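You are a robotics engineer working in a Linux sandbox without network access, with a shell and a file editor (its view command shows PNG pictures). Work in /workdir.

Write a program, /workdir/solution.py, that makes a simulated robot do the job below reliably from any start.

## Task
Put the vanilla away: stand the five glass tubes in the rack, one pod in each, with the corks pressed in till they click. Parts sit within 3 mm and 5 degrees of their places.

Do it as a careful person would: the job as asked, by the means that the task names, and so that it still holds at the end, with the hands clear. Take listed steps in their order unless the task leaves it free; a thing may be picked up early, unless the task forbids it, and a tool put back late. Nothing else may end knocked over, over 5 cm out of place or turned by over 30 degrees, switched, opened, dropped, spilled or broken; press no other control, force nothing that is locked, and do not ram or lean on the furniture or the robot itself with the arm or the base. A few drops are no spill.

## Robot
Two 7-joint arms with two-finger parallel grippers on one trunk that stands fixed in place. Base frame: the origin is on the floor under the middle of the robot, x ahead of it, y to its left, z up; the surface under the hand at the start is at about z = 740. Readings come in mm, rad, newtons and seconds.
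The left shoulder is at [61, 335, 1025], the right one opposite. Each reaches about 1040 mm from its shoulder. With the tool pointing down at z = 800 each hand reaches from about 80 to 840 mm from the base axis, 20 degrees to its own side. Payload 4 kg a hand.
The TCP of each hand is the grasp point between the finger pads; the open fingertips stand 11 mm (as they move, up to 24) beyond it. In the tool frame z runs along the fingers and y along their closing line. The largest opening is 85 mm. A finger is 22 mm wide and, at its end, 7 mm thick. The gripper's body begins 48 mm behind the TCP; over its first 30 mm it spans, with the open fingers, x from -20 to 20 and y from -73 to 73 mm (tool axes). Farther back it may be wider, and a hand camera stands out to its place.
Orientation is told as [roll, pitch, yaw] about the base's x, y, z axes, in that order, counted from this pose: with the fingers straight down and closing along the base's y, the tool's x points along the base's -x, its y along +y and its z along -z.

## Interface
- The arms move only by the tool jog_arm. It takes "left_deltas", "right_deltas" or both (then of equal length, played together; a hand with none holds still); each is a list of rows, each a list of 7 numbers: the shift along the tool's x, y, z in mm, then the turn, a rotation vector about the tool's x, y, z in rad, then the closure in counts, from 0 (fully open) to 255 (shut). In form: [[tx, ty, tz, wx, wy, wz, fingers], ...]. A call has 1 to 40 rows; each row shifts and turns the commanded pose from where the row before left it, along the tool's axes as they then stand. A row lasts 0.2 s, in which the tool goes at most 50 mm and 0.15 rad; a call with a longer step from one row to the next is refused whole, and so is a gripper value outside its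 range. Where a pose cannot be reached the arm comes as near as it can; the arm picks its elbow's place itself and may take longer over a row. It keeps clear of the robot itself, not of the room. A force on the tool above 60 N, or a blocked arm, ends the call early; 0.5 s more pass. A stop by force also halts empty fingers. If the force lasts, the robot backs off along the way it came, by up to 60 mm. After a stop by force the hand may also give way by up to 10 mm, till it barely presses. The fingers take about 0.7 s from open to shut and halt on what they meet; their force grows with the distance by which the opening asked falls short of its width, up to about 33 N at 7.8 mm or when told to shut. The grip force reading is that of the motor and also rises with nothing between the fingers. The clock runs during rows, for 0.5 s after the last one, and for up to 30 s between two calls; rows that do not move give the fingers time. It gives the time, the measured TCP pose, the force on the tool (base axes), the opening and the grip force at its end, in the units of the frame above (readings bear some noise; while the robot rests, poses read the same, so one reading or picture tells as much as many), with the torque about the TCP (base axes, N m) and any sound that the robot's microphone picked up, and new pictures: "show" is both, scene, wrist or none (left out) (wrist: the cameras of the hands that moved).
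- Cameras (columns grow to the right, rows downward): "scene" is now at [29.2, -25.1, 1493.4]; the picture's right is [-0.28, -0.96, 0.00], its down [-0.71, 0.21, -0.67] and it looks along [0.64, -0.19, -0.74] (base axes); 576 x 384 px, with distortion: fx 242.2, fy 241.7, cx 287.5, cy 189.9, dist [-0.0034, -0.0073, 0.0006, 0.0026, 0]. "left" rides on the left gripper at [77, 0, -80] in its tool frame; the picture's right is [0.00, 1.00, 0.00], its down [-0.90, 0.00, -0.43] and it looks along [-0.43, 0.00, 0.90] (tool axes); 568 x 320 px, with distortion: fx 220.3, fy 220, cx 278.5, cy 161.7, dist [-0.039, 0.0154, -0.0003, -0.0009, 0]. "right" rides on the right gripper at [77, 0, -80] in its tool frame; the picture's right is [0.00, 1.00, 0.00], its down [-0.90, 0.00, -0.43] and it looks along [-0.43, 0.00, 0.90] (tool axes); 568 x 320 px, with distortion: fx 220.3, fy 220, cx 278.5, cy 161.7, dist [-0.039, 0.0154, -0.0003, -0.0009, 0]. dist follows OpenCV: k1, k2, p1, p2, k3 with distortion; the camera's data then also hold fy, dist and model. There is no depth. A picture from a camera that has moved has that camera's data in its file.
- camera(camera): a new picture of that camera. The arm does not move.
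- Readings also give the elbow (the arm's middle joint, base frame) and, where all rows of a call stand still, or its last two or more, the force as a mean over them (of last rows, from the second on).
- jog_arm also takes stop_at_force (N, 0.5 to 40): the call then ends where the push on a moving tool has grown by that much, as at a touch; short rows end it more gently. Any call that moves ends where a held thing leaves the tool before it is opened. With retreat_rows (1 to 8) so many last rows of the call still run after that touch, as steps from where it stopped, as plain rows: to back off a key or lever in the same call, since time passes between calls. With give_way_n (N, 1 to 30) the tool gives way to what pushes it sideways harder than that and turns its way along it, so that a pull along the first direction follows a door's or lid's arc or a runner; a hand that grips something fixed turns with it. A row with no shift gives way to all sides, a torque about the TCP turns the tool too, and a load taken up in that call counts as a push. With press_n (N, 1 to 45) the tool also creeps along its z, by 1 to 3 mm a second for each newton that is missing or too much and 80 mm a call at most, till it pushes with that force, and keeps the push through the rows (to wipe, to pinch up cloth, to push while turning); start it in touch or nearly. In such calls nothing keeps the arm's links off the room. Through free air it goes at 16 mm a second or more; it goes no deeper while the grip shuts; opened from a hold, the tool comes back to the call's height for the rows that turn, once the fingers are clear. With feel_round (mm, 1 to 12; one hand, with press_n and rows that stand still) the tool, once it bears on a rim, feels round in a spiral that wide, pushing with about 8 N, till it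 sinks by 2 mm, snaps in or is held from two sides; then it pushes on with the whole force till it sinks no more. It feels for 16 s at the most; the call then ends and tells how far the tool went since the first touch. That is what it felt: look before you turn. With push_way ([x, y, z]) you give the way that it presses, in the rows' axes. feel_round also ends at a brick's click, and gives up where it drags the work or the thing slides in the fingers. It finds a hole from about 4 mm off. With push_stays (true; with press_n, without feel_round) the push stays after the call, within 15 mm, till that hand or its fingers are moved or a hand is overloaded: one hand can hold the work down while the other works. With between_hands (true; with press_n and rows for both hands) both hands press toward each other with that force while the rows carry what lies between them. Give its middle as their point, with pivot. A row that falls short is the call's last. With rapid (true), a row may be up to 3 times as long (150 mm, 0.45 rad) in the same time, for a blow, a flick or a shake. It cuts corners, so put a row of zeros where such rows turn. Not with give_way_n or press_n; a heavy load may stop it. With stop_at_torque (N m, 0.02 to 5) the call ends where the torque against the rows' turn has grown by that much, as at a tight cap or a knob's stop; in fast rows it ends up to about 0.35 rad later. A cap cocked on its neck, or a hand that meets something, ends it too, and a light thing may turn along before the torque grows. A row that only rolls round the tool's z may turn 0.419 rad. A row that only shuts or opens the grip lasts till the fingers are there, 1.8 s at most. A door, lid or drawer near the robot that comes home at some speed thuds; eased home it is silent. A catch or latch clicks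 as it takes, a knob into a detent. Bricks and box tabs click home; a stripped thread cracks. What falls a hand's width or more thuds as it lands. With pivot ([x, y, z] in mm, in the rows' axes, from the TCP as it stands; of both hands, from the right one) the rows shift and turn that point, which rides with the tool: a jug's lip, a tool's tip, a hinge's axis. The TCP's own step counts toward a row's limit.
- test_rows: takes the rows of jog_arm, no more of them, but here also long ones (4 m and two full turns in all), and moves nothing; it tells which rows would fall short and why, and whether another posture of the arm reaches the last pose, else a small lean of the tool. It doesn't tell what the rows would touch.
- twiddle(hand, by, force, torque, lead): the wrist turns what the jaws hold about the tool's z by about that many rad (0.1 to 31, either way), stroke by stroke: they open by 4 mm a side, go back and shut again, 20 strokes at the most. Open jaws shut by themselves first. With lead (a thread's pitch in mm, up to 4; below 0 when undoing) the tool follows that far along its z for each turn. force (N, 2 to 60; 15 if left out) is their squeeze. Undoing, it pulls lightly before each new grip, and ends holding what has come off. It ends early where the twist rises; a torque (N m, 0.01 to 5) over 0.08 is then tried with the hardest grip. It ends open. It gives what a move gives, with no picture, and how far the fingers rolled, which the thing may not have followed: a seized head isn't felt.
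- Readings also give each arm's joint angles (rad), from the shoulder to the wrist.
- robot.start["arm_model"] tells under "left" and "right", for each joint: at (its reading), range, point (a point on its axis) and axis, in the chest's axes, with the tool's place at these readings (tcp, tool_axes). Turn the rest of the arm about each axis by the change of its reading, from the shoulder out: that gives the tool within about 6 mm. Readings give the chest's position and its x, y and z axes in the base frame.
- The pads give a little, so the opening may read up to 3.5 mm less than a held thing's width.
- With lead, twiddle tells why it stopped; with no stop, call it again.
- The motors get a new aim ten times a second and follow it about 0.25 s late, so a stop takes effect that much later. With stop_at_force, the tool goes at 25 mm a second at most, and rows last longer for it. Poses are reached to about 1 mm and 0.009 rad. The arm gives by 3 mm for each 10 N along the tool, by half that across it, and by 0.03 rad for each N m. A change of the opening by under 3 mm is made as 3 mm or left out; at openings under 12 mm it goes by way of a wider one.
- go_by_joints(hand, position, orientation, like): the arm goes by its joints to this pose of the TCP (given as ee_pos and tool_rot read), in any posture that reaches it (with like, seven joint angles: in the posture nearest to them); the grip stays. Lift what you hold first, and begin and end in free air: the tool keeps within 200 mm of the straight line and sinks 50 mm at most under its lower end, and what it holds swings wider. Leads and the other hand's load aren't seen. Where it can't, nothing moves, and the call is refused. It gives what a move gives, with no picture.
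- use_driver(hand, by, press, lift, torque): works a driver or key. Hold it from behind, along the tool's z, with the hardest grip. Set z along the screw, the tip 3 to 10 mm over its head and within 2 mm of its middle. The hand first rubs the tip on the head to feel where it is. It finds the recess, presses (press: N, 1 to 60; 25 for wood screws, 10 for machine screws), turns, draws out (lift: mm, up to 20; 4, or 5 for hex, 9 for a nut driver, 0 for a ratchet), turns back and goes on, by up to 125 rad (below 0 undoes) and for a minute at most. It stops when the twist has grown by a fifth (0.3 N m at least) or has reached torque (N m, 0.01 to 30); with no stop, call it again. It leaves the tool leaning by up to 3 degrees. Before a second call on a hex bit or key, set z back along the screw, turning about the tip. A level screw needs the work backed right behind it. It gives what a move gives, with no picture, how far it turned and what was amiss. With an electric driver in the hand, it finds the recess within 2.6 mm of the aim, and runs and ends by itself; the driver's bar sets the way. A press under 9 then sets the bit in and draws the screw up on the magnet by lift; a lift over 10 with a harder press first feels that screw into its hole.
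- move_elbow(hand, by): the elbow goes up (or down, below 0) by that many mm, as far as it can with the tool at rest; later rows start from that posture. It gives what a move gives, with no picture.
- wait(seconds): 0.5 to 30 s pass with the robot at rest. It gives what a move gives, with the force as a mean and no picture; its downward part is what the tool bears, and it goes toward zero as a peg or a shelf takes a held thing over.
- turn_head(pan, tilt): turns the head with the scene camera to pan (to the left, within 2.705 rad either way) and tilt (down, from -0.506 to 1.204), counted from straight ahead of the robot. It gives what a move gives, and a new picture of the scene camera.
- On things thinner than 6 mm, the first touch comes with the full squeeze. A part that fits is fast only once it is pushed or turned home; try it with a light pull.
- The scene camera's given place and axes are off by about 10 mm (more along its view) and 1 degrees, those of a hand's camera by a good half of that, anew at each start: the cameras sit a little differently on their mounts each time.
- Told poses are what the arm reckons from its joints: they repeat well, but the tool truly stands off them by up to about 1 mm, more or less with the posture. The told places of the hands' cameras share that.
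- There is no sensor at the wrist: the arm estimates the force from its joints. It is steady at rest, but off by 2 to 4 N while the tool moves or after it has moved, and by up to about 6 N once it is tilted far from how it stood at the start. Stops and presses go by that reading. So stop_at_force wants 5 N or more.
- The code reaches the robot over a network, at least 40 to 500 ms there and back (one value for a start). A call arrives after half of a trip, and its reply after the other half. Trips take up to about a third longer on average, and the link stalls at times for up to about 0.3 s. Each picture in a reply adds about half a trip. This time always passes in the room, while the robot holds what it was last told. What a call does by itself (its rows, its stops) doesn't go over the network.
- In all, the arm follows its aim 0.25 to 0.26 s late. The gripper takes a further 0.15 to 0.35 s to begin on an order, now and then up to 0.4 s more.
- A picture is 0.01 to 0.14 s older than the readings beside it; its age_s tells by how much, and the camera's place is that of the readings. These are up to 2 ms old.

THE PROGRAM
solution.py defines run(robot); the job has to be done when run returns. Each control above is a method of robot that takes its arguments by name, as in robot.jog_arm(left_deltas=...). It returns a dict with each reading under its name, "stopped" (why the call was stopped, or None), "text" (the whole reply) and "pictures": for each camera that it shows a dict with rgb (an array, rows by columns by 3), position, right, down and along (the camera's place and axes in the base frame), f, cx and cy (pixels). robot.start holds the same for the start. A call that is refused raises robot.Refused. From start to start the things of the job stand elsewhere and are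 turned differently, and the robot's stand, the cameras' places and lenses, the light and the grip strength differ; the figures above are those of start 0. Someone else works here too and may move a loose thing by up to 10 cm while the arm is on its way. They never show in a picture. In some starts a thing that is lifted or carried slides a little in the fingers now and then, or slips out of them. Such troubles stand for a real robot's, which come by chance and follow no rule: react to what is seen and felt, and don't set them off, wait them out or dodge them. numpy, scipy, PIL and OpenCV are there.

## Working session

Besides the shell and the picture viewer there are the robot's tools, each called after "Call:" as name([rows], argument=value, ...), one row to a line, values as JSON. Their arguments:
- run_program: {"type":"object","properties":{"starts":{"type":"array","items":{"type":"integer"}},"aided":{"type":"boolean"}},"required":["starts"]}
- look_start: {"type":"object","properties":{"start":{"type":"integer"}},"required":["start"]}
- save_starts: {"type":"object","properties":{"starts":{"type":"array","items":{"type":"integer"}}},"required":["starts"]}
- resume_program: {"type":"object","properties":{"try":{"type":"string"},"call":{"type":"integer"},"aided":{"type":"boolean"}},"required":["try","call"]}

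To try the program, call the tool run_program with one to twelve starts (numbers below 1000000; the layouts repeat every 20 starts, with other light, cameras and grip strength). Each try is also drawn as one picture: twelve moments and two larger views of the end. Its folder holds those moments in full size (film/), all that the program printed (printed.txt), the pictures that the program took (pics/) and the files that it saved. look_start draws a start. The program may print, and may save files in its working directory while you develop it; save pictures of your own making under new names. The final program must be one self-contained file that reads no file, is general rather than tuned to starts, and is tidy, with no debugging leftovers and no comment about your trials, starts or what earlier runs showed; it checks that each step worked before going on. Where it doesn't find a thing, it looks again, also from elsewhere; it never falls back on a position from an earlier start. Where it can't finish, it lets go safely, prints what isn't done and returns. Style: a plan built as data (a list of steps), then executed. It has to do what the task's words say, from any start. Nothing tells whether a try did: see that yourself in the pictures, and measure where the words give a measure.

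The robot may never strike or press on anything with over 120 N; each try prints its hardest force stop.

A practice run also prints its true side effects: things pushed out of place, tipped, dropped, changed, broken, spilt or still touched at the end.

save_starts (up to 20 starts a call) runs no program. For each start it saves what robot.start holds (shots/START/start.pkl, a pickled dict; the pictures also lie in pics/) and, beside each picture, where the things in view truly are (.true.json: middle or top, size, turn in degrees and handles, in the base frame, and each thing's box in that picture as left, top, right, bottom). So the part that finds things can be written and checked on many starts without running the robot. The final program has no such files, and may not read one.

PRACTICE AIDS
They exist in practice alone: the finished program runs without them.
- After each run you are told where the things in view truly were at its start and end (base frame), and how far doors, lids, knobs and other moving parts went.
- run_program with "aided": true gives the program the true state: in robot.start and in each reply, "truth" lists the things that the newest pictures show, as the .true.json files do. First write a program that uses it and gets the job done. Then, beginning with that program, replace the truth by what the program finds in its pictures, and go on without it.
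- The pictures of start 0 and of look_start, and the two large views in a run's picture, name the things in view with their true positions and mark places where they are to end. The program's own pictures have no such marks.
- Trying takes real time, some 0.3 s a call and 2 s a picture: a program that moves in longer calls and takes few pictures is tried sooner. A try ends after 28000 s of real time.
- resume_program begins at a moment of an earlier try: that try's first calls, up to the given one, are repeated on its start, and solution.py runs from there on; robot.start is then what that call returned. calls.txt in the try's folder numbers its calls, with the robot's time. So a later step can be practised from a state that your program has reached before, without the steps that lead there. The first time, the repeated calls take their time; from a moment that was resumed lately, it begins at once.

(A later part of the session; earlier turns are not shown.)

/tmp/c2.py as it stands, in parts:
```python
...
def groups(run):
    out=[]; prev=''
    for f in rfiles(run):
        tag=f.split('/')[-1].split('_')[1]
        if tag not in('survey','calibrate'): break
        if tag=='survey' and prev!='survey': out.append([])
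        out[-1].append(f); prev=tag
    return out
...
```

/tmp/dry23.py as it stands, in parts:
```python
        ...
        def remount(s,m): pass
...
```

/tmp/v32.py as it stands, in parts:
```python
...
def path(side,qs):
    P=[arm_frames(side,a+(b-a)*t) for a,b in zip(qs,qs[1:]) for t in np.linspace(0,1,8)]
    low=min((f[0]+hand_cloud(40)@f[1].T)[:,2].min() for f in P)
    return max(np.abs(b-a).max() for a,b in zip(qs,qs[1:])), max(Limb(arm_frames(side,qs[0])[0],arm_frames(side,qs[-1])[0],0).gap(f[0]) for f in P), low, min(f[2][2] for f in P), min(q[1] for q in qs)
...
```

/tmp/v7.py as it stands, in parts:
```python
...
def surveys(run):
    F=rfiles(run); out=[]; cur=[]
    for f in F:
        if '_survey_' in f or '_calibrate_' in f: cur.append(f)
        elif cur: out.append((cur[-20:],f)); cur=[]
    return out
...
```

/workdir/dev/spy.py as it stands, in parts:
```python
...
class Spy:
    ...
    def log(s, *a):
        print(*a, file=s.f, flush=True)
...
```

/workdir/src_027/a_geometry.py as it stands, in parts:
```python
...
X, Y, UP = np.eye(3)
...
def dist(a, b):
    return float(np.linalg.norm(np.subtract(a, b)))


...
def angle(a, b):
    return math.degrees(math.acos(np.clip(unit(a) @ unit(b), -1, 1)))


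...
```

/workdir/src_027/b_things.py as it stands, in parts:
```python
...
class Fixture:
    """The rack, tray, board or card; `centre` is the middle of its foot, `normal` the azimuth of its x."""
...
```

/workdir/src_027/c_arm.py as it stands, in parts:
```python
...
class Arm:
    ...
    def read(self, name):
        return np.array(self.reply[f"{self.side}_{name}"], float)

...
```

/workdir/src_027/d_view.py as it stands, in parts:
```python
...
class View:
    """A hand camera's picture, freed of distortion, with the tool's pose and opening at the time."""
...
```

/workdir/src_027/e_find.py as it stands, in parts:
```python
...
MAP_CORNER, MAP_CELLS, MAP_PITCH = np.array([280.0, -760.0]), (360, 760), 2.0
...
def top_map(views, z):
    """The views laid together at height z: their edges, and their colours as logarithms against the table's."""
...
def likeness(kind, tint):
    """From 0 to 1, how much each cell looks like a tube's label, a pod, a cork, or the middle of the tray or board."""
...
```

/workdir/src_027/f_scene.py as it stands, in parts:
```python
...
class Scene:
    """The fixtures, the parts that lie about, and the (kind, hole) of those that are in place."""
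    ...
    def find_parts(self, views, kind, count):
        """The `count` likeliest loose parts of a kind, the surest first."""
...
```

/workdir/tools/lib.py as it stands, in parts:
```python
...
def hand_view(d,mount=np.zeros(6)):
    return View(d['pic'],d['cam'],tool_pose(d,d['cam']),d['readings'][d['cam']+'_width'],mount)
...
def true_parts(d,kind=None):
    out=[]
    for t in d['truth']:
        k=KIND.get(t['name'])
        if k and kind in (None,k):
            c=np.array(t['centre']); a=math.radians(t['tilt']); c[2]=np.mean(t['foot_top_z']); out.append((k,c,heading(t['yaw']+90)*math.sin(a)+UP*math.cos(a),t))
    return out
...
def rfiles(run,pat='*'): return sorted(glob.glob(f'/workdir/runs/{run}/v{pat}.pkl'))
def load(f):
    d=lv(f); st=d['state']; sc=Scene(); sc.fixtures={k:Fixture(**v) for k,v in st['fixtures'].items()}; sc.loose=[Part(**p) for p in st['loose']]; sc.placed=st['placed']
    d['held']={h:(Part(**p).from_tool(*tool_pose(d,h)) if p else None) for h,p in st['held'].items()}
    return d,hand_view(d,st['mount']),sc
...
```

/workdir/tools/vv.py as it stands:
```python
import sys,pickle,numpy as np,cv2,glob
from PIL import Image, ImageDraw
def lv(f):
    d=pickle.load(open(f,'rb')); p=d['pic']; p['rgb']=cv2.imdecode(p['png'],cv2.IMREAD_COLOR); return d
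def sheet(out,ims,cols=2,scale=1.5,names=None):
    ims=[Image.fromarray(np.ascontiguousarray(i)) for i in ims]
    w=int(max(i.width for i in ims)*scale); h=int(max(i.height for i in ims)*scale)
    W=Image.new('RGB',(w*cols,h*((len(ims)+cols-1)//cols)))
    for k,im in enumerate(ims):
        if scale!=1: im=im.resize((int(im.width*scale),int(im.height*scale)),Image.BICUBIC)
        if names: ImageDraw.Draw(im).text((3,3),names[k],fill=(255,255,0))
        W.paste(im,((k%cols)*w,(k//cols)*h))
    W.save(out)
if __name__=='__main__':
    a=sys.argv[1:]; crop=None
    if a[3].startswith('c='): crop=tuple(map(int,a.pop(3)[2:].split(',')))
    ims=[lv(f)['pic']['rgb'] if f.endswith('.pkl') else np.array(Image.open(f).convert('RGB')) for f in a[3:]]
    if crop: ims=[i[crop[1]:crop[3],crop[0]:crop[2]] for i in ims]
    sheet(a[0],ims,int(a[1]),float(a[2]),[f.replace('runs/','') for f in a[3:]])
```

```bash
cd /workdir && cat tools/lib.py; cat /tmp/p3.py; cat /tmp/p9.py; cat runs/027_start0/printed.txt
```

```text
import sys,glob,json,time,os; sys.path.insert(0,'/workdir/tools')
from vv import *
for _f in sorted(glob.glob('/workdir/src/[a-w]_*.py')): exec(compile(open(_f).read(),_f,'exec'))
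np.set_printoptions(suppress=True,precision=2,linewidth=200)
RUNS=[2,3,4,5,7,8,9,10,11,12,13]
def files(n,pat): return sorted(glob.glob(f'/workdir/runs/008_start{n}/v*_{pat}.pkl'))
def true_rack(d):
    t=[t for t in d['truth'] if t['name']=='tube rack'][0]; return Fixture('rack',at_height(t['centre'],TABLE),t['yaw']+90)
def draw(view,edges_list,scale=3,crop=None,gain=None):
    im=view.rgb.copy(); 
    if crop is not None: x0,y0,x1,y1=crop; im=im[y0:y1,x0:x1]
    else: x0=y0=0
    if gain is None: gain=min(2.5,230/np.percentile(im,98))
    im=cv2.resize(np.clip(im*gain,0,255).astype(np.uint8),None,fx=scale,fy=scale,interpolation=cv2.INTER_CUBIC)
    for e,col in edges_list:
        for p in view.project(e[:,0] if e.ndim==3 else e):
            q=(p-[x0,y0]+.5)*scale-.5
            if np.abs(q).max()<5000: cv2.circle(im,(int(round(q[0]*8)),int(round(q[1]*8))),9,col,-1,cv2.LINE_AA,3)
    return im
def around(view,P,r):
    u,v=view.project(np.array(P,float)); u=int(np.clip(u,r,view.size[0]-r)); v=int(np.clip(v,r,view.size[1]-r)); return (u-r,v-r,u+r,v+r)
def tool_pose(d,side):
    r=d['readings']; return np.array(r[side+'_ee_pos']),Rotation.from_euler('xyz',r[side+'_tool_rot']).as_matrix()@TOOL_AT_REST
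def mounts(): return pickle.load(open('/workdir/out/mounts.pkl','rb'))
def plane_img(v,o,u,w,ur,wr,res):
    a=np.arange(ur[0],ur[1],res); b=np.arange(wr[0],wr[1],res)
    return lookup(v.rgb,v.project(np.array(o,float)+a[None,:,None]*u+b[:,None,None]*w))
def gridded(im,ur,vr,res,step=10,gain=None):
    if gain is None: gain=230/np.percentile(im,99)
    im=np.ascontiguousarray(np.clip(im*gain,0,255).astype(np.uint8))
    for u in range(int(np.ceil(ur[0]/step))*step,int(np.ceil(ur[1])),step):
        x=int(round((u-ur[0])/res)); im[:,x:x+1][::4]=(0,255,255); cv2.putText(im,str(u),(x+1,10),0,0.36,(255,255,0))
    for v in range(int(np.ceil(vr[0]/step))*step,int(np.ceil(vr[1])),step):
        y=int(round((v-vr[0])/res)); im[y:y+1,::4]=(0,255,255); cv2.putText(im,str(v),(1,y-1),0,0.36,(255,255,0))
    return im
def hand_view(d,mount=np.zeros(6)):
    return View(d['pic'],d['cam'],tool_pose(d,d['cam']),d['readings'][d['cam']+'_width'],mount)
KIND = {'glass tube': 'tube', 'whole vanilla pod': 'pod', 'cork stopper': 'cork'}
def true_parts(d,kind=None):
    out=[]
    for t in d['truth']:
        k=KIND.get(t['name'])
        if k and kind in (None,k):
            c=np.array(t['centre']); a=math.radians(t['tilt']); c[2]=np.mean(t['foot_top_z']); out.append((k,c,heading(t['yaw']+90)*math.sin(a)+UP*math.cos(a),t))
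    return out
def tp(P):
    k,c,a,t=P; return Part.resting(k,c,t['yaw']+90,t['tilt'])
def fit_part(P,views,spread,reaches=(3,3,2,2,1.2,1.2,.8,.8)):
    seen=[v.sees(P.edges(v.eye)[:,0],[P]) for v in views]
    x=align(views,lambda x:[P.shifted(x).edges(v.eye)[s] for v,s in zip(views,seen)],spread,reaches); Q=P.shifted(x)
    return Q,x,[float(v.support(Q.edges(v.eye)[s]).mean()) for v,s in zip(views,seen)]
def rfiles(run,pat='*'): return sorted(glob.glob(f'/workdir/runs/{run}/v{pat}.pkl'))
def load(f):
    d=lv(f); st=d['state']; sc=Scene(); sc.fixtures={k:Fixture(**v) for k,v in st['fixtures'].items()}; sc.loose=[Part(**p) for p in st['loose']]; sc.placed=st['placed']
    d['held']={h:(Part(**p).from_tool(*tool_pose(d,h)) if p else None) for h,p in st['held'].items()}
    return d,hand_view(d,st['mount']),sc
def seen_edges(t,v,solids=()):
    e=t.edges(v.eye); return e[v.sees(e[:,0],[t,*solids])]
exec(open('/workdir/tools/lib.py').read())
n,a,b=map(int,sys.argv[1:4]); kind=sys.argv[4]; z=float(sys.argv[5])
F=[f for f in rfiles(f'025_start{n}','*survey*') if a<int(os.path.basename(f)[1:5])<b]
D=[load(f) for f in F]; V=[d[1] for d in D]
e,t=top_map(V,z); lk=likeness(kind,t)
rgb=np.clip(np.exp(t)*150,0,255).astype(np.uint8)
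o=lambda im: np.ascontiguousarray(np.transpose(im[80:680,:300],(1,0,2))[::-1,::-1])
im=np.vstack([o(rgb),o(np.dstack([(lk*255).astype(np.uint8)]*3))])
cv2.imwrite('/workdir/out/map.png',cv2.resize(im,None,fx=1.7,fy=1.7,interpolation=cv2.INTER_CUBIC)[...,::-1]); print(len(V))
exec(open('/workdir/tools/lib.py').read())
num=lambda f:int(os.path.basename(f)[1:5])
def test(run,a,b):
    F=[f for f in rfiles(run,'*survey*') if a<num(f)<b]; D=[load(f) for f in F]; sc=D[-1][2]; sc.doubts=[]; V=[d[1] for d in D]; T=[]
    for d in D:
        for P in true_parts(d[0],'pod'):
            if P[1][2]<800 and all(dist(P[1],Q[1])>3 for Q in T): T.append(P)
    allowed=sc.open_table(30,("rack","card"),3); shapes=[Part.resting('pod',UP*(TABLE+z),az,90) for az in range(0,360,4) for z in (25,9)]
    s=run
    for m,r in proposals(V,shapes,10,35,allowed):
        near=sorted([v for v in V if v.sees(r.centre[None],[sc.rack])[0]],key=lambda v:-steepness(v.eye,r.centre))[:3]
        p,sup=sc.identify(r,near,8,math.inf); t=min(dist(t[1][:2],r.centre[:2]) for t in T)
        s+=f" | {m:.2f}*{sup:.2f}"+(f" T{t:.0f}>{min(dist(t[1],p.centre) for t in T):.0f}" if t<45 else '')
    print(s)
test('026_start17',590,645); test('026_start6',778,846); test('026_start4',551,620); test('026_start2',461,530); test('026_start13',472,540)
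   drop at [ 614. -165. 1048.]
   heard thud at call 418 put a pod in tube 2 lineup
   [call 419] put a pod in tube 2: the pod slipped out of the right hand
   [call 540] put a pod in tube 1: the pod is seen differently at each look
   [call 621] put a pod in tube 1: the pod has been moved
   [call 677] put a pod in tube 1: the right arm does not reach its pose with the elbow up
   [call 821] press the cork of tube 1 till it clicks: the cork is not felt where it should be
   [call 901] press the cork of tube 1 till it clicks: the cork met something 29 mm above its place
   [call 912] press the cork of tube 1 till it clicks: the cork met something 30 mm above its place
   [call 1017] press the cork of tube 1 till it clicks: the cork met something 28 mm above its place
   [call 1020] press the cork of tube 1 till it clicks: the rack is not where it was seen
Not done: press the cork of tube 1 till it clicks; set a cork in tube 2; press the cork of tube 2 till it clicks; set a cork in tube 3; press the cork of tube 3 till it clicks; set a cork in tube 4; press the cork of tube 4 till it clicks; set a cork in tube 5; press the cork of tube 5 till it clicks
calls 1029 time 1614.2 cpu 263
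```

```bash
cd /workdir && cat > /tmp/q1.py <<'E'
exec(open('/workdir/tools/lib.py').read())
run=sys.argv[1]; a,b=map(int,sys.argv[2:4]); kind=sys.argv[4]; z=float(sys.argv[5])
F=[f for f in rfiles(run,'*survey*') if a<int(os.path.basename(f)[1:5])<b]
D=[load(f) for f in F]; V=[d[1] for d in D]
if a<50:
    M={}
    for f in rfiles(run,'*take*'):
        d=lv(f); M.setdefault(d['cam'],d['state']['mount'])
    for v in V: v.remount(M[v.side])
e,t=top_map(V,z); lk=likeness(kind,t)
rgb=np.clip(np.exp(t)*150,0,255).astype(np.uint8)
o=lambda im: np.ascontiguousarray(np.transpose(im[80:680,:260],(1,0,2))[::-1,::-1])
im=np.vstack([o(rgb),o(np.dstack([(lk*255).astype(np.uint8)]*3)),o(np.dstack([(np.clip(np.linalg.norm(e,axis=-1),0,1)*255).astype(np.uint8)]*3))])
cv2.imwrite('/workdir/out/map.png',cv2.resize(im,None,fx=1.7,fy=1.7,interpolation=cv2.INTER_CUBIC)[...,::-1]); print(len(V))
T=[]
for d in D:
    for P in true_parts(d[0],kind):
        if P[1][2]<800 and all(dist(P[1],Q[1])>3 for Q in T): T.append(P)
for P in T:
    i,j=((P[1][:2]-MAP_CORNER)/2).round().astype(int); tt=t[j-2:j+3,i-2:i+3].mean((0,1))
    print(P[1],P[3]['tilt'],'tint',tt,'light %.2f red %.2f blue %.2f'%(tt.mean(),tt[0]-tt[1],tt[2]-tt[1]),'lk %.2f'%lk[j-2:j+3,i-2:i+3].mean())
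E
python /tmp/q1.py 027_start7 0 110 cork 767
```

```text
12
[433.  -87.  753.5] 0 tint [0.17 0.16 0.16] light 0.16 red 0.01 blue -0.01 lk 1.00
[ 463.  -413.   753.5] 0 tint [0.13 0.17 0.16] light 0.15 red -0.05 blue -0.01 lk 0.39
[417.   37.  753.5] 0 tint [0.09 0.07 0.05] light 0.07 red 0.03 blue -0.01 lk 1.00
[ 539.  -409.   753.5] 0 tint [0.21 0.27 0.31] light 0.26 red -0.07 blue 0.03 lk 0.22
[ 386.  -229.   753.5] 0 tint [0.16 0.25 0.25] light 0.22 red -0.09 blue 0.00 lk 0.11
```

View /workdir/out/map.png

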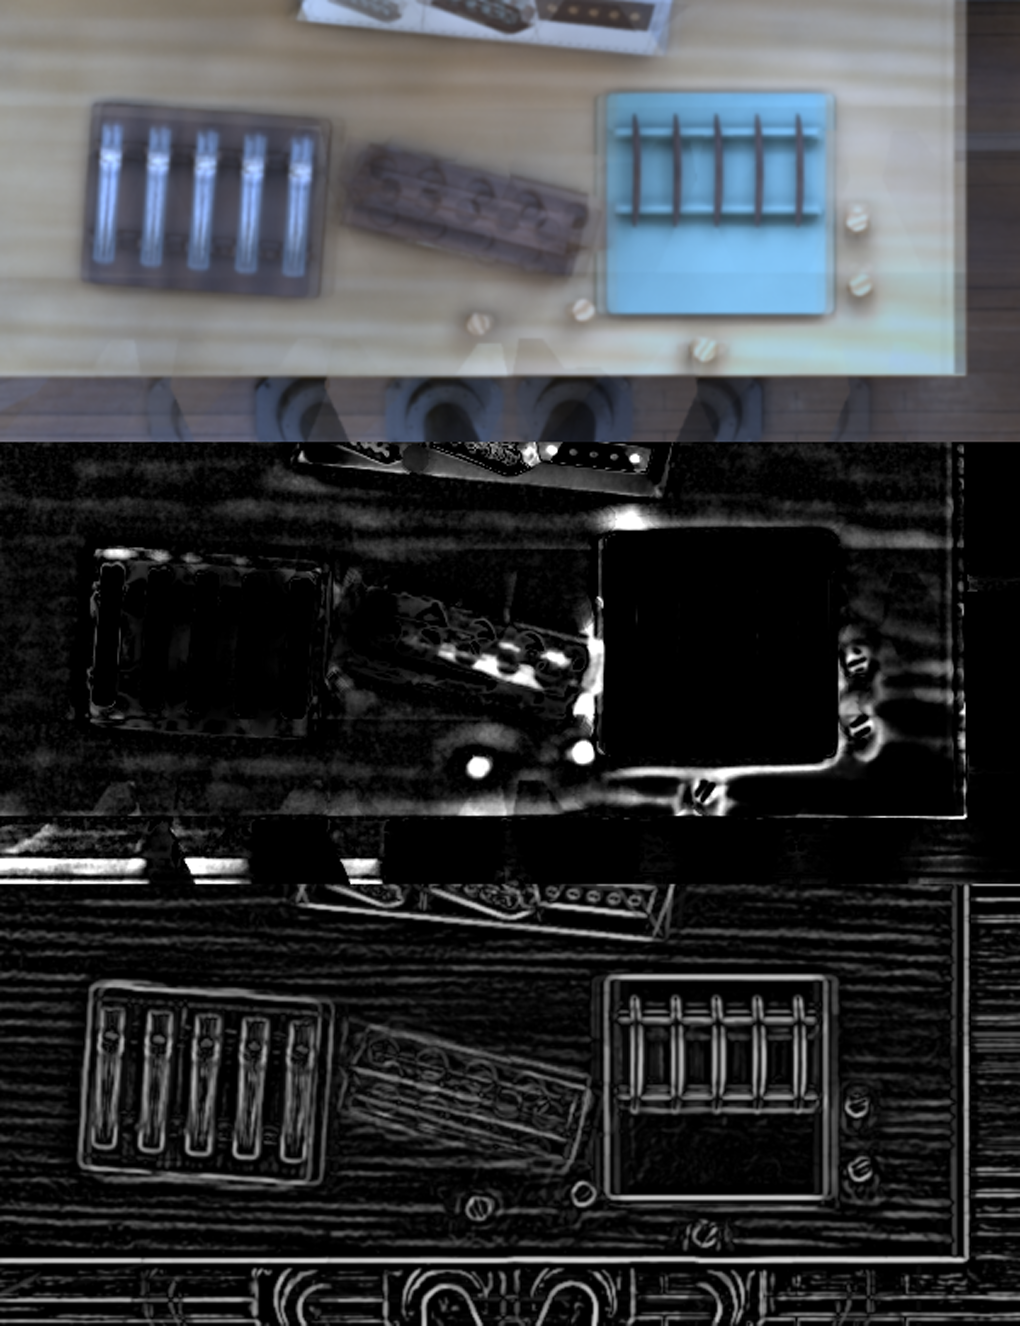

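```bash
cd /workdir && cat > /tmp/q2.py <<'E'
exec(open('/workdir/tools/lib.py').read())
run=sys.argv[1]; a,b=map(int,sys.argv[2:4])
F=[f for f in rfiles(run,'*survey*') if a<int(os.path.basename(f)[1:5])<b]
D=[load(f) for f in F]; V=[d[1] for d in D]
ims=[]
for f,v in zip(F,V):
    print(os.path.basename(f), 'clipped share',(v.rgb>250).mean((0,1)).round(2), 'med',np.median(v.rgb,(0,1)))
    ims.append(np.clip(v.rgb,0,255).astype(np.uint8))
im=np.vstack([np.hstack(ims[i:i+3]) for i in (6,9)])
cv2.imwrite('/workdir/out/a.png',im[...,::-1])
E
python /tmp/q2.py 027_start7 0 110
```

```text
v0010_survey_left.pkl clipped share [0.01 0.   0.  ] med [139. 109.  81.]
v0017_survey_left.pkl clipped share [0.02 0.   0.  ] med [122. 101.  73.]
v0020_survey_left.pkl clipped share [0. 0. 0.] med [141. 106.  76.]
v0023_survey_left.pkl clipped share [0. 0. 0.] med [139. 104.  70.]
v0026_survey_left.pkl clipped share [0. 0. 0.] med [137. 107.  73.]
v0029_survey_left.pkl clipped share [0. 0. 0.] med [133. 112.  75.]
v0038_survey_right.pkl clipped share [0.09 0.01 0.01] med [134. 124.  90.]
v0045_survey_right.pkl clipped share [0.1  0.01 0.01] med [141. 121.  89.]
v0048_survey_right.pkl clipped share [0.02 0.01 0.01] med [163. 136. 101.]
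v0051_survey_right.pkl clipped share [0.04 0.01 0.01] med [161. 140. 100.]
v0054_survey_right.pkl clipped share [0.01 0.01 0.01] med [111. 102.  76.]
v0060_survey_right.pkl clipped share [0.13 0.06 0.01] med [126. 102.  86.]
```

View /workdir/out/a.png

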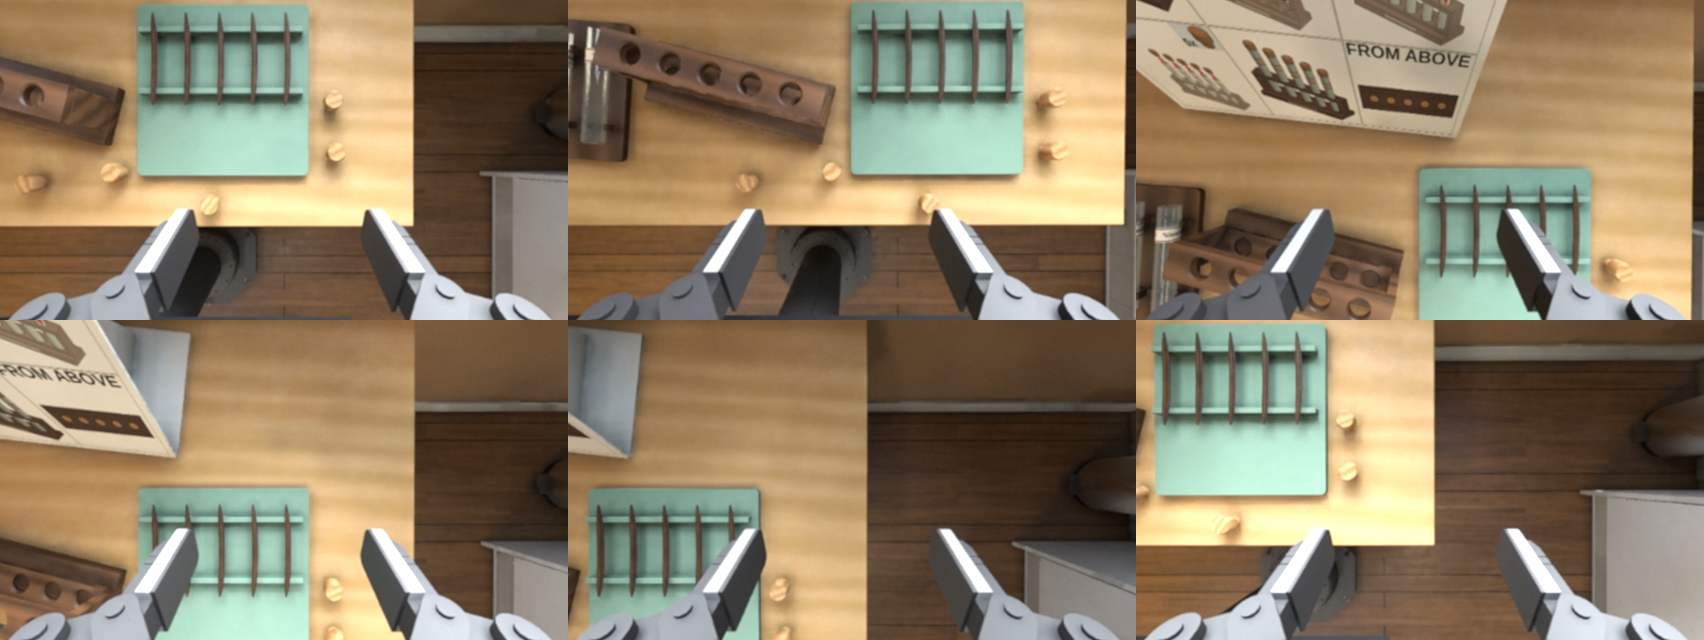

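```bash
cd /workdir && ls runs | sed 's/_start.*//' | uniq -c | tr '\n' ' '; du -sh runs; for r in 012 015 018 020 021 022; do d=$(ls -d runs/${r}_* | head -1); echo $d $(ls $d/v*survey* 2>/dev/null| wc -l); done; grep -n "find_parts cork" runs/027_start7/log.txt | head -30; free -g
```

```text
      1 002       1 003       1 004       1 005       2 006       1 007      12 008       3 009       1 010      12 011      12 012       1 013       1 014      12 015       1 016       1 017       1 018       1 019       1 020       1 021      12 022      12 023       2 024       8 025      10 026      10 027 30G	runs
runs/012_start42 12
runs/015_start61 48
runs/018_start67 0
runs/020_start67 0
runs/021_start67 0
runs/022_start80 12
119:FIT find_parts cork 0.36 [416.3  36.1 753.5] tilt 0 
120:FIT find_parts cork 0.39 [433.9 -87.5 753.7] tilt 0 
121:FIT find_parts cork 0.11 [362.4 609.5 753.3] tilt 180 
122:FIT find_parts cork 0.09 [ 542.5 -102.7  753.1] tilt 90 
123:FIT find_parts cork 0.08 [ 531.3 -102.   753.2] tilt 90 
124:FIT find_parts cork 0.24 [ 464.  -413.4  754.2] tilt 0 
125:FIT find_parts cork 0.04 [464.6 -83.1 753.1] tilt 67 
126:FIT find_parts cork 0.09 [ 702.1 -134.3  753.1] tilt 67 
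127:FIT find_parts cork 0.10 [660.8 404.9 763.6] tilt 0 
689:FIT find_parts cork 0.32 [433.4 -87.5 753.6] tilt 0 
690:FIT find_parts cork 0.23 [416.8  36.  754. ] tilt 0 
691:FIT find_parts cork 0.09 [ 541.4 -101.2  753.1] tilt 90 
692:FIT find_parts cork 0.10 [ 365.4 -224.1  753.3] tilt 90 
693:FIT find_parts cork 0.15 [363.5  28.1 753.4] tilt 180 
694:FIT find_parts cork 0.21 [ 463.8 -413.4  753.2] tilt 0 
695:FIT find_parts cork 0.09 [ 699.5 -137.4  753.2] tilt 90 
696:FIT find_parts cork 0.14 [ 701.1 -157.6  753.4] tilt 0 
697:FIT find_parts cork 0.13 [ 510.8 -102.2  753.4] tilt 0 
1058:FIT find_parts cork 0.15 [363.1 613.5 753.4] tilt 180 
1059:FIT find_parts cork 0.09 [ 406.2 -242.4  753.3] tilt 180 
1060:FIT find_parts cork 0.08 [ 537.7 -101.7  753.3] tilt 90 
1061:FIT find_parts cork 0.15 [ 701.5 -142.5  753.4] tilt 0 
1062:FIT find_parts cork 0.04 [394.  621.3 753.5] tilt 0 
1063:FIT find_parts cork 0.11 [ 365.  -244.4  753.7] tilt 90 
1138:FIT find_parts cork 0.12 [ 367.2 -229.2  753.3] tilt 67 
1139:FIT find_parts cork 0.07 [ 541.8 -101.9  753.2] tilt 90 
1140:FIT find_parts cork 0.14 [ 701.4 -133.   753.4] tilt 0 
1141:FIT find_parts cork 0.11 [ 503.5 -102.5  752.6] tilt 67 
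1142:FIT find_parts cork 0.03 [666.1 408.2 763.6] tilt 0 
1143:FIT find_parts cork 0.06 [ 496.3 -101.5  752.6] tilt 67 
               total        used        free      shared  buff/cache   available
Mem:               3           0           2           0           1           3
Swap:              0           0           0
```

```bash
cd /workdir && cat > tools/surveys.py <<'E'
# index of recorded surveys: (run, files, mounts, fixtures, placed, true loose parts)
exec(open('/workdir/tools/lib.py').read())
num=lambda f:int(os.path.basename(f)[1:5])
out=[]; first={}
for run in sorted(os.listdir('/workdir/runs')):
    if run[:3] not in ('011','012','015','022','023','025','026','027'): continue
    allf=rfiles(run); groups=[]; prev=False
    for f in allf:
        s='_survey_' in f
        if s and (not prev or (f.endswith('left.pkl') and groups[-1][-1].endswith('right.pkl'))): groups.append([])
        if s: groups[-1].append(f)
        prev=s
    M={}
    try:
        for f in [f for f in allf if '_take_' in f or '_witness_' in f][:6]:
            d=lv(f); M.setdefault(d['cam'],d['state']['mount']); st0=d['state']
    except Exception as e: print(run,e); continue
    if len(M)<2: print(run,'no mounts'); continue
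    for gi,g in enumerate(groups):
        if len(g)<8: continue
        D=[lv(f) for f in g]; st=st0 if gi==0 else D[-1]['state']
        if 'table' not in st['fixtures']: continue
        T=[]
        for d in D:
            if d['truth']:
                for P in true_parts(d):
                    if P[1][2]<800 and P[1][2]>735 and all(dist(P[1],Q[1])>3 for Q in T): T.append(P)
        lay=int(run.split('start')[1])%20
        if gi==0:
            if T: first[lay]=T
            else: T=first.get(lay,[])
            if run[:3] >= '000': g=g+[f for f in allf if '_calibrate_' in f][:8]
        if not T: continue
        out.append(dict(run=run,gi=gi,files=g,mounts=M,fixtures=st['fixtures'],placed=set() if gi==0 else st['placed'],truth=T))
pickle.dump(out,open('/workdir/out/surveys.pkl','wb')); print(len(out),sum(s['gi']==0 for s in out))
print([(s['run'],s['gi'],sum(P[0]=='cork' for P in s['truth'])) for s in out])
E
time python tools/surveys.py
```

```text
015_start74 no mounts
023_start100 no mounts
023_start101 no mounts
023_start102 no mounts
023_start103 no mounts
023_start104 no mounts
023_start105 no mounts
023_start106 no mounts
023_start107 no mounts
023_start108 no mounts
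023_start109 no mounts
023_start110 no mounts
023_start111 no mounts
363 75
[('011_start20', 0, 5), ('011_start21', 0, 5), ('011_start27', 0, 5), ('011_start30', 0, 5), ('011_start31', 0, 5), ('011_start33', 0, 5), ('011_start34', 0, 5), ('011_start34', 1, 4), ('011_start35', 0, 5), ('011_start36', 0, 5), ('011_start37', 0, 5), ('011_start38', 0, 5), ('011_start39', 0, 5), ('012_start42', 0, 5), ('012_start43', 0, 5), ('012_start43', 1, 3), ('012_start44', 0, 5), ('012_start45', 0, 5), ('012_start45', 1, 2), ('012_start46', 0, 5), ('012_start47', 0, 5), ('012_start48', 0, 5), ('012_start48', 1, 2), ('012_start49', 0, 5), ('012_start52', 0, 5), ('012_start56', 0, 5), ('012_start56', 1, 4), ('012_start57', 0, 5), ('012_start57', 1, 5), ('012_start57', 2, 5), ('012_start57', 3, 4), ('012_start59', 0, 5), ('012_start59', 1, 1), ('012_start59', 2, 1), ('015_start61', 0, 5), ('015_start61', 1, 5), ('015_start61', 2, 1), ('015_start61', 3, 1), ('015_start64', 0, 5), ('015_start65', 0, 5), ('015_start66', 0, 5), ('015_start67', 0, 5), ('015_start67', 1, 5), ('015_start67', 2, 5), ('015_start67', 3, 5), ('015_start71', 0, 5), ('015_start71', 1, 3), ('015_start72', 0, 5), ('015_start73', 0, 5), ('015_start77', 0, 5), ('015_start77', 1, 4), ('015_start78', 0, 5), ('015_start79', 0, 5), ('022_start80', 0, 5), ('022_start81', 0, 5), ('022_start81', 1, 4), ('022_start81', 2, 2), ('022_start83', 0, 5), ('022_start84', 0, 5), ('022_start87', 0, 5), ('022_start90', 0, 5), ('022_start92', 0, 5), ('022_start94', 0, 5), ('022_start95', 0, 5), ('022_start97', 0, 5), ('022_start98', 0, 5), ('022_start98', 1, 4), ('022_start99', 0, 5), ('025_start1', 0, 5), ('025_start1', 1, 5), ('025_start1', 2, 5), ('025_start1', 3, 5), ('025_start1', 4, 5), ('025_start1', 5, 5), ('025_start1', 6, 5), ('025_start1',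 7, 5), ('025_start1', 8, 3), ('025_start1', 9, 3), ('025_start1', 10, 3), ('025_start1', 11, 3), ('025_start1', 12, 3), ('025_start1', 13, 3), ('025_start1', 14, 3), ('025_start1', 15, 3), ('025_start1', 16, 3), ('025_start1', 17, 3), ('025_start1', 18, 3), ('025_start1', 19, 3), ('025_start1', 20, 3), ('025_start1', 21, 3), ('025_start1', 22, 3), ('025_start1', 23, 3), ('025_start1', 24, 3), ('025_start1', 25, 3), ('025_start1', 26, 3), ('025_start1', 27, 3), ('025_start1', 28, 3), ('025_start1', 29, 3), ('025_start1', 30, 3), ('025_start1', 31, 3), ('025_start1', 32, 3), ('025_start1', 33, 3), ('025_start1', 34, 3), ('025_start1', 35, 3), ('025_start1', 36, 3), ('025_start1', 37, 3), ('025_start1', 38, 3), ('025_start1', 39, 3), ('025_start1', 40, 3), ('025_start1', 41, 3), ('025_start1', 42, 3), ('025_start1', 43, 3), ('025_start12', 0, 5), ('025_start12', 1, 5), ('025_start12', 2, 5), ('025_start12', 3, 5), ('025_start12', 4, 5), ('025_start12', 5, 5), ('025_start12', 6, 5), ('025_start12', 7, 5), ('025_start12', 8, 5), ('025_start12', 9, 5), ('025_start12', 10, 5), ('025_start12', 11, 5), ('025_start12', 12, 5), ('025_start12', 13, 5), ('025_start12', 14, 4), ('025_start12', 15, 4), ('025_start12', 16, 4), ('025_start12', 17, 4), ('025_start12', 18, 4), ('025_start12', 19, 4), ('025_start12', 20, 4), ('025_start12', 21, 4), ('025_start12', 22, 4), ('025_start12', 23, 4), ('025_start12', 24, 4), ('025_start12', 25, 4), ('025_start12', 26, 4), ('025_start12', 27, 4), ('025_start12', 28, 4), ('025_start12', 29, 4), ('025_start12', 30, 4), ('025_start12', 31, 4), ('025_start12', 32, 4), ('025_start12', 33, 4), ('025_start12', 34, 4), ('025_start12', 35, 4), ('025_start12', 36, 4), ('025_start12', 37, 4), ('025_start12', 38, 4), ('025_start12', 39, 3), ('025_start12', 40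, 3), ('025_start12', 41, 3), ('025_start12', 42, 3), ('025_start12', 43, 3), ('025_start12', 44, 3), ('025_start13', 0, 5), ('025_start13', 1, 5), ('025_start13', 2, 5), ('025_start13', 3, 5), ('025_start13', 4, 5), ('025_start13', 5, 5), ('025_start13', 6, 5), ('025_start13', 7, 5), ('025_start13', 8, 5), ('025_start13', 9, 1), ('025_start17', 0, 5), ('025_start17', 1, 5), ('025_start17', 2, 5), ('025_start17', 3, 5), ('025_start17', 4, 5), ('025_start17', 5, 5), ('025_start17', 6, 5), ('025_start17', 7, 5), ('025_start17', 8, 5), ('025_start17', 9, 5), ('025_start17', 10, 4), ('025_start17', 11, 4), ('025_start17', 12, 4), ('025_start17', 13, 4), ('025_start17', 14, 4), ('025_start17', 15, 4), ('025_start17', 17, 3), ('025_start17', 18, 3), ('025_start17', 19, 3), ('025_start17', 20, 3), ('025_start17', 21, 3), ('025_start17', 22, 3), ('025_start17', 23, 3), ('025_start17', 24, 3), ('025_start17', 25, 3), ('025_start17', 26, 3), ('025_start17', 27, 3), ('025_start17', 28, 3), ('025_start17', 29, 3), ('025_start17', 30, 3), ('025_start17', 31, 3), ('025_start17', 32, 3), ('025_start17', 33, 3), ('025_start17', 34, 3), ('025_start17', 35, 3), ('025_start17', 36, 3), ('025_start17', 37, 3), ('025_start17', 38, 3), ('025_start17', 39, 3), ('025_start17', 40, 3), ('025_start17', 41, 3), ('025_start17', 42, 3), ('025_start17', 43, 3), ('025_start2', 0, 5), ('025_start2', 1, 5), ('025_start2', 2, 5), ('025_start2', 3, 5), ('025_start2', 4, 5), ('025_start2', 5, 5), ('025_start2', 6, 5), ('025_start2', 7, 5), ('025_start2', 8, 5), ('025_start2', 9, 5), ('025_start2', 10, 5), ('025_start2', 11, 5), ('025_start2', 12, 5), ('025_start2', 13, 5), ('025_start2', 14, 5), ('025_start2', 15, 2), ('025_start2', 16, 2), ('025_start4', 0, 5), ('025_start4', 1, 5), ('025_start4', 2, 5),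 ('025_start4', 3, 5), ('025_start4', 4, 5), ('025_start4', 5, 5), ('025_start4', 7, 5), ('025_start4', 8, 2), ('025_start6', 0, 5), ('025_start6', 1, 5), ('025_start6', 2, 5), ('025_start6', 3, 5), ('025_start6', 4, 5), ('025_start6', 5, 5), ('025_start6', 6, 5), ('025_start6', 7, 5), ('025_start6', 8, 5), ('025_start6', 9, 1), ('025_start9', 0, 5), ('025_start9', 1, 5), ('025_start9', 2, 5), ('025_start9', 3, 5), ('025_start9', 4, 5), ('025_start9', 5, 5), ('025_start9', 6, 5), ('025_start9', 7, 5), ('025_start9', 8, 5), ('025_start9', 9, 5), ('025_start9', 10, 5), ('025_start9', 11, 5), ('025_start9', 12, 5), ('025_start9', 13, 5), ('025_start9', 14, 5), ('025_start9', 15, 5), ('025_start9', 16, 5), ('025_start9', 17, 5), ('025_start9', 18, 5), ('025_start9', 19, 5), ('025_start9', 20, 2), ('026_start1', 0, 5), ('026_start1', 1, 5), ('026_start1', 2, 5), ('026_start12', 0, 5), ('026_start12', 1, 5), ('026_start12', 2, 5), ('026_start12', 3, 5), ('026_start12', 4, 5), ('026_start12', 5, 5), ('026_start12', 6, 5), ('026_start12', 7, 5), ('026_start12', 8, 5), ('026_start13', 0, 5), ('026_start13', 1, 5), ('026_start13', 2, 5), ('026_start15', 0, 5), ('026_start15', 1, 5), ('026_start15', 2, 5), ('026_start17', 0, 5), ('026_start17', 1, 5), ('026_start17', 2, 5), ('026_start17', 3, 5), ('026_start17', 4, 5), ('026_start17', 5, 5), ('026_start18', 0, 5), ('026_start18', 1, 5), ('026_start18', 2, 5), ('026_start18', 3, 5), ('026_start2', 0, 5), ('026_start2', 1, 5), ('026_start2', 2, 5), ('026_start2', 3, 5), ('026_start4', 0, 5), ('026_start4', 1, 5), ('026_start4', 2, 5), ('026_start4', 3, 5), ('026_start4', 4, 5), ('026_start4', 5, 5), ('026_start4', 6, 5), ('026_start4', 7, 5), ('026_start4', 8, 5), ('026_start4', 9, 5), ('026_start4', 10, 5), ('026_start6', 0, 5), ('026_start6',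 1, 5), ('026_start6', 2, 5), ('026_start6', 3, 5), ('026_start6', 4, 5), ('026_start6', 5, 5), ('026_start6', 6, 5), ('026_start6', 7, 5), ('026_start6', 8, 5), ('026_start9', 0, 5), ('026_start9', 1, 5), ('026_start9', 2, 5), ('027_start0', 0, 5), ('027_start0', 1, 5), ('027_start0', 2, 5), ('027_start0', 3, 5), ('027_start0', 4, 5), ('027_start0', 5, 4), ('027_start0', 6, 3), ('027_start10', 0, 5), ('027_start10', 1, 5), ('027_start10', 2, 2), ('027_start11', 0, 5), ('027_start11', 1, 5), ('027_start11', 2, 5), ('027_start11', 3, 5), ('027_start11', 4, 5), ('027_start11', 5, 5), ('027_start14', 0, 5), ('027_start14', 1, 5), ('027_start14', 2, 5), ('027_start14', 3, 2), ('027_start16', 0, 5), ('027_start16', 1, 5), ('027_start16', 2, 2), ('027_start19', 0, 5), ('027_start19', 1, 5), ('027_start19', 2, 2), ('027_start19', 3, 1), ('027_start3', 0, 5), ('027_start3', 1, 5), ('027_start3', 2, 2), ('027_start5', 0, 5), ('027_start5', 1, 5), ('027_start5', 2, 2), ('027_start7', 0, 5), ('027_start7', 1, 5), ('027_start7', 2, 2), ('027_start7', 3, 2), ('027_start7', 4, 2), ('027_start7', 5, 2), ('027_start8', 0, 5), ('027_start8', 1, 5), ('027_start8', 2, 2)]
real	0m40.180s
user	0m16.677s
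sys	0m2.134s
```

```bash
cd /workdir && sed -i '$d' tools/surveys.py && cat > tools/corktest.py <<'E'
# corktest.py name part nparts [patchfile]: candidates of each recorded survey, with labels
exec(open('/workdir/tools/lib.py').read())
cv2.setNumThreads(1)
name,part,nparts=sys.argv[1],int(sys.argv[2]),int(sys.argv[3])
if len(sys.argv)>4: exec(open(sys.argv[4]).read())
S=pickle.load(open('/workdir/out/surveys.pkl','rb'))
last={}
for s in S: last[s['run']]=s['gi']
S=[s for s in S if s['gi']==0 or (s['gi']==last[s['run']] and s['run'][:3] in ('012','015','022','027','025'))]
if os.environ.get('ONLY'): S=[s for s in S if any(s['run'].endswith(o) for o in os.environ['ONLY'].split(','))]
_pr,_id=proposals,Scene.identify; REC=[]
def proposals(*a):
    r=_pr(*a); REC.extend([m,rough.centre] for m,rough in r); return r
def identify(self,rough,*a):
    r=_id(self,rough,*a)
    for e in REC:
        if e[1] is rough.centre: e+= [r[1],r[0].centre,angle(r[0].axis,UP)]
    return r
Scene.identify=identify
res=[]
for s in S[part::nparts]:
    V=[hand_view(d,s['mounts'][d['cam']]) for d in map(lv,s['files'])]
    sc=Scene(); sc.fixtures={k:Fixture(**v) for k,v in s['fixtures'].items()}; sc.placed=s['placed']
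    T=[P for P in s['truth'] if P[0]=='cork']; REC.clear(); t0=time.process_time()
    found=sc.find_parts(V,'cork',len(T))
    ok=[min(dist(P[1][:2],p.centre[:2]) for P in T)<9 for p in found]
    res.append(dict(run=s['run'],gi=s['gi'],n=len(T),ok=ok,cpu=time.process_time()-t0,clip=max((v.rgb[...,0]>250).mean() for v in V),
      cands=[dict(match=e[0],sup=e[2],c=e[3],tilt=e[4],d=min(dist(P[1][:2],e[3][:2]) for P in T),tt=min(T,key=lambda P:dist(P[1][:2],e[3][:2]))[3]['tilt']) for e in REC if len(e)>2]))
pickle.dump(res,open(f'/workdir/out/ct_{name}_{part}.pkl','wb'))
E
cat > tools/corksum.py <<'E'
import sys,glob,pickle,numpy as np
for name in sys.argv[1:]:
    R=sum((pickle.load(open(f,'rb')) for f in sorted(glob.glob(f'/workdir/out/ct_{name}_?.pkl'))),[])
    miss=[(r['run'],r['gi'],r['n']-sum(r['ok']),round(r['clip'],2)) for r in R if sum(r['ok'])<r['n']]
    marg=[]
    for r in R:
        t=sorted([c['match']*c['sup'] for c in r['cands'] if c['d']<9],reverse=True)[:r['n']]; f=max([c['match']*c['sup'] for c in r['cands'] if c['d']>=20]+[1e-4])
        marg.append(min(t)/f if len(t)==r['n'] else 0)
    print(name,len(R),'corks',sum(r['n'] for r in R),'missed',sum(m[2] for m in miss),'cpu %.1f'%np.mean([r['cpu'] for r in R]),'margins',np.percentile(marg,[2,5,10,25,50]).round(2)); print('  ',sorted(miss))
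E
export OMP_NUM_THREADS=1 OPENBLAS_NUM_THREADS=1; time (python tools/corktest.py base 0 2 & python tools/corktest.py base 1 2; wait); python tools/corksum.py base
```

```text
base 105 corks 450 missed 6 cpu 2.9 margins [0.   0.6  1.   2.29 3.2 ]
   [('025_start12', 44, 1, np.float64(0.0)), ('025_start9', 20, 1, np.float64(0.0)), ('027_start7', 0, 2, np.float64(0.13)), ('027_start7', 5, 2, np.float64(0.15))]
real	2m51.535s
user	5m29.136s
sys	0m1.303s
```

```bash
cd /workdir && cat > /tmp/q3.py <<'E'
import sys,glob,pickle,numpy as np
np.set_printoptions(suppress=True,precision=2,linewidth=200)
R=sum((pickle.load(open(f,'rb')) for f in sorted(glob.glob(f'/workdir/out/ct_{sys.argv[1]}_?.pkl'))),[])
rows=[]
for r in R:
    t=sorted([c for c in r['cands'] if c['d']<9],key=lambda c:-c['match']*c['sup'])[:r['n']]; f=max([c for c in r['cands'] if c['d']>=20]+[dict(match=1e-2,sup=1e-2,c=np.zeros(3),tilt=0)],key=lambda c:c['match']*c['sup'])
    w=t[-1] if t else dict(match=0,sup=0,tilt=0,tt=0)
    m=w['match']*w['sup']/f['match']/f['sup'] if len(t)==r['n'] else 0
    rows.append((m,f"{r['run']:13s} {r['gi']:2d} clip {r['clip']:.2f} m {m:.2f} true {w['match']:.3f}*{w['sup']:.2f} tilt {w['tilt']:.0f}/{w['tt']}  false {f['match']:.3f}*{f['sup']:.2f} {f['c'].round()} {f['tilt']:.0f}"))
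for m,s in sorted(rows)[:int(sys.argv[2])]: print(s)
print('clips',np.sort([r['clip'] for r in R if r['gi']==0])[-15:])
ts=[c['sup'] for r in R for c in r['cands'] if c['d']<9]; fs=[c['sup'] for r in R for c in r['cands'] if c['d']>20]
print('true sup',np.percentile(ts,[0,1,5,25,50]),'false sup',np.percentile(fs,[50,75,95,99,100]))
E
python /tmp/q3.py base 22
```

```text
025_start12   44 clip 0.00 m 0.00 true 0.131*0.19 tilt 90/90  false 0.119*0.16 [ 366. -307.  753.] 180
025_start9    20 clip 0.00 m 0.00 true 0.240*0.13 tilt 180/64  false 0.131*0.17 [413. 574. 753.] 0
027_start7     0 clip 0.13 m 0.00 true 0.114*0.24 tilt 0/0  false 0.158*0.11 [362. 609. 753.] 180
027_start7     5 clip 0.15 m 0.00 true 0.000*0.00 tilt 0/0  false 0.162*0.18 [365. 619. 754.] 180
027_start19    0 clip 0.00 m 0.54 true 0.174*0.14 tilt 180/69  false 0.251*0.18 [366. 502. 754.] 180
027_start11    5 clip 0.03 m 0.59 true 0.192*0.16 tilt 180/66  false 0.228*0.22 [ 369. -577.  753.] 180
027_start19    3 clip 0.00 m 0.62 true 0.142*0.12 tilt 180/69  false 0.155*0.17 [ 370. -646.  754.] 0
015_start77    1 clip 0.02 m 0.70 true 0.217*0.16 tilt 180/64  false 0.189*0.27 [ 367. -611.  753.] 67
012_start59    0 clip 0.04 m 0.84 true 0.144*0.26 tilt 67/69  false 0.246*0.18 [366. 499. 753.] 180
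025_start13    0 clip 0.00 m 0.88 true 0.160*0.10 tilt 180/65  false 0.166*0.11 [ 415. -563.  753.] 67
026_start13    0 clip 0.00 m 0.96 true 0.162*0.10 tilt 180/65  false 0.156*0.11 [ 413. -564.  753.] 67
015_start79    0 clip 0.00 m 1.06 true 0.137*0.14 tilt 180/69  false 0.140*0.13 [ 368. -659.  753.] 67
027_start3     2 clip 0.00 m 1.13 true 0.159*0.23 tilt 0/0  false 0.166*0.19 [ 414. -613.  753.] 67
011_start33    0 clip 0.00 m 1.15 true 0.168*0.21 tilt 67/65  false 0.228*0.13 [ 415. -564.  753.] 67
012_start57    3 clip 0.00 m 1.18 true 0.271*0.22 tilt 0/65  false 0.185*0.27 [ 368. -610.  753.] 67
011_start39    0 clip 0.02 m 1.22 true 0.147*0.12 tilt 180/69  false 0.146*0.10 [ 530. -248.  754.] 90
025_start1    43 clip 0.00 m 1.38 true 0.165*0.16 tilt 0/0  false 0.142*0.14 [ 366. -532.  753.] 67
027_start11    0 clip 0.00 m 1.40 true 0.174*0.15 tilt 180/66  false 0.138*0.13 [ 528. -147.  753.] 90
027_start10    0 clip 0.00 m 1.45 true 0.298*0.25 tilt 0/0  false 0.214*0.24 [ 366. -611.  753.] 67
027_start16    2 clip 0.00 m 1.46 true 0.169*0.23 tilt 67/64  false 0.154*0.17 [461.  76. 753.] 0
012_start43    1 clip 0.00 m 1.53 true 0.246*0.18 tilt 0/0  false 0.148*0.19 [ 414. -602.  753.] 0
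011_start31    0 clip 0.03 m 1.78 true 0.117*0.23 tilt 0/0  false 0.127*0.12 [ 526. -147.  753.] 90
clips [0.   0.   0.   0.   0.01 0.02 0.02 0.02 0.03 0.03 0.03 0.04 0.05 0.05 0.13]
true sup [0.1  0.13 0.21 0.26 0.3 ] false sup [0.1  0.12 0.18 0.22 0.27]
```

```bash
cd /workdir && cat > /tmp/v1.py <<'E'
def _tint(self):
    logs = np.log(np.maximum(self.rgb, 0) + 6)
    warm = logs[(logs[..., 0] - logs[..., 2] > 0.25) & (self.free > 0) & (self.rgb[..., 0] < 245)]
    tint = logs - (np.median(warm[warm.sum(1) >= np.median(warm.sum(1))], 0) if len(warm) else logs.mean((0, 1)))
    for c in (1, 0):
        tint[..., c] = np.where(self.rgb[..., c] > 245, np.maximum(tint[..., c], tint[..., c + 1]), tint[..., c])
    return tint
View.tint = cached_property(_tint); View.tint.__set_name__(View,'tint')
E
(cat /tmp/v1.py; sed -e "s#exec(open('/workdir/tools/lib.py').read())##" /tmp/q1.py) > /tmp/q1b.py; sed -i "1i exec(open('/workdir/tools/lib.py').read())" /tmp/q1b.py; python /tmp/q1b.py 027_start7 0 110 cork 767; ONLY=027_start7 python tools/corktest.py t 0 1 /tmp/v1.py; python /tmp/q3.py t 5
```

```text
12
[433.  -87.  753.5] 0 tint [0.32 0.32 0.35] light 0.33 red 0.00 blue 0.03 lk 1.00
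[ 463.  -413.   753.5] 0 tint [0.6  0.6  0.61] light 0.61 red 0.00 blue 0.00 lk 1.00
[417.   37.  753.5] 0 tint [0.16 0.15 0.16] light 0.16 red 0.01 blue 0.00 lk 1.00
[ 539.  -409.   753.5] 0 tint [0.54 0.54 0.58] light 0.55 red 0.00 blue 0.04 lk 1.00
[ 386.  -229.   753.5] 0 tint [0.53 0.53 0.56] light 0.54 red -0.00 blue 0.04 lk 1.00
027_start7     5 clip 0.15 m 0.88 true 0.209*0.13 tilt 180/0  false 0.162*0.18 [365. 619. 754.] 180
027_start7     0 clip 0.13 m 1.87 true 0.234*0.20 tilt 0/0  false 0.202*0.12 [ 367. -504.  753.] 67
clips [0.13]
true sup [0.13 0.13 0.15 0.21 0.23] false sup [0.11 0.12 0.16 0.18 0.18]
```

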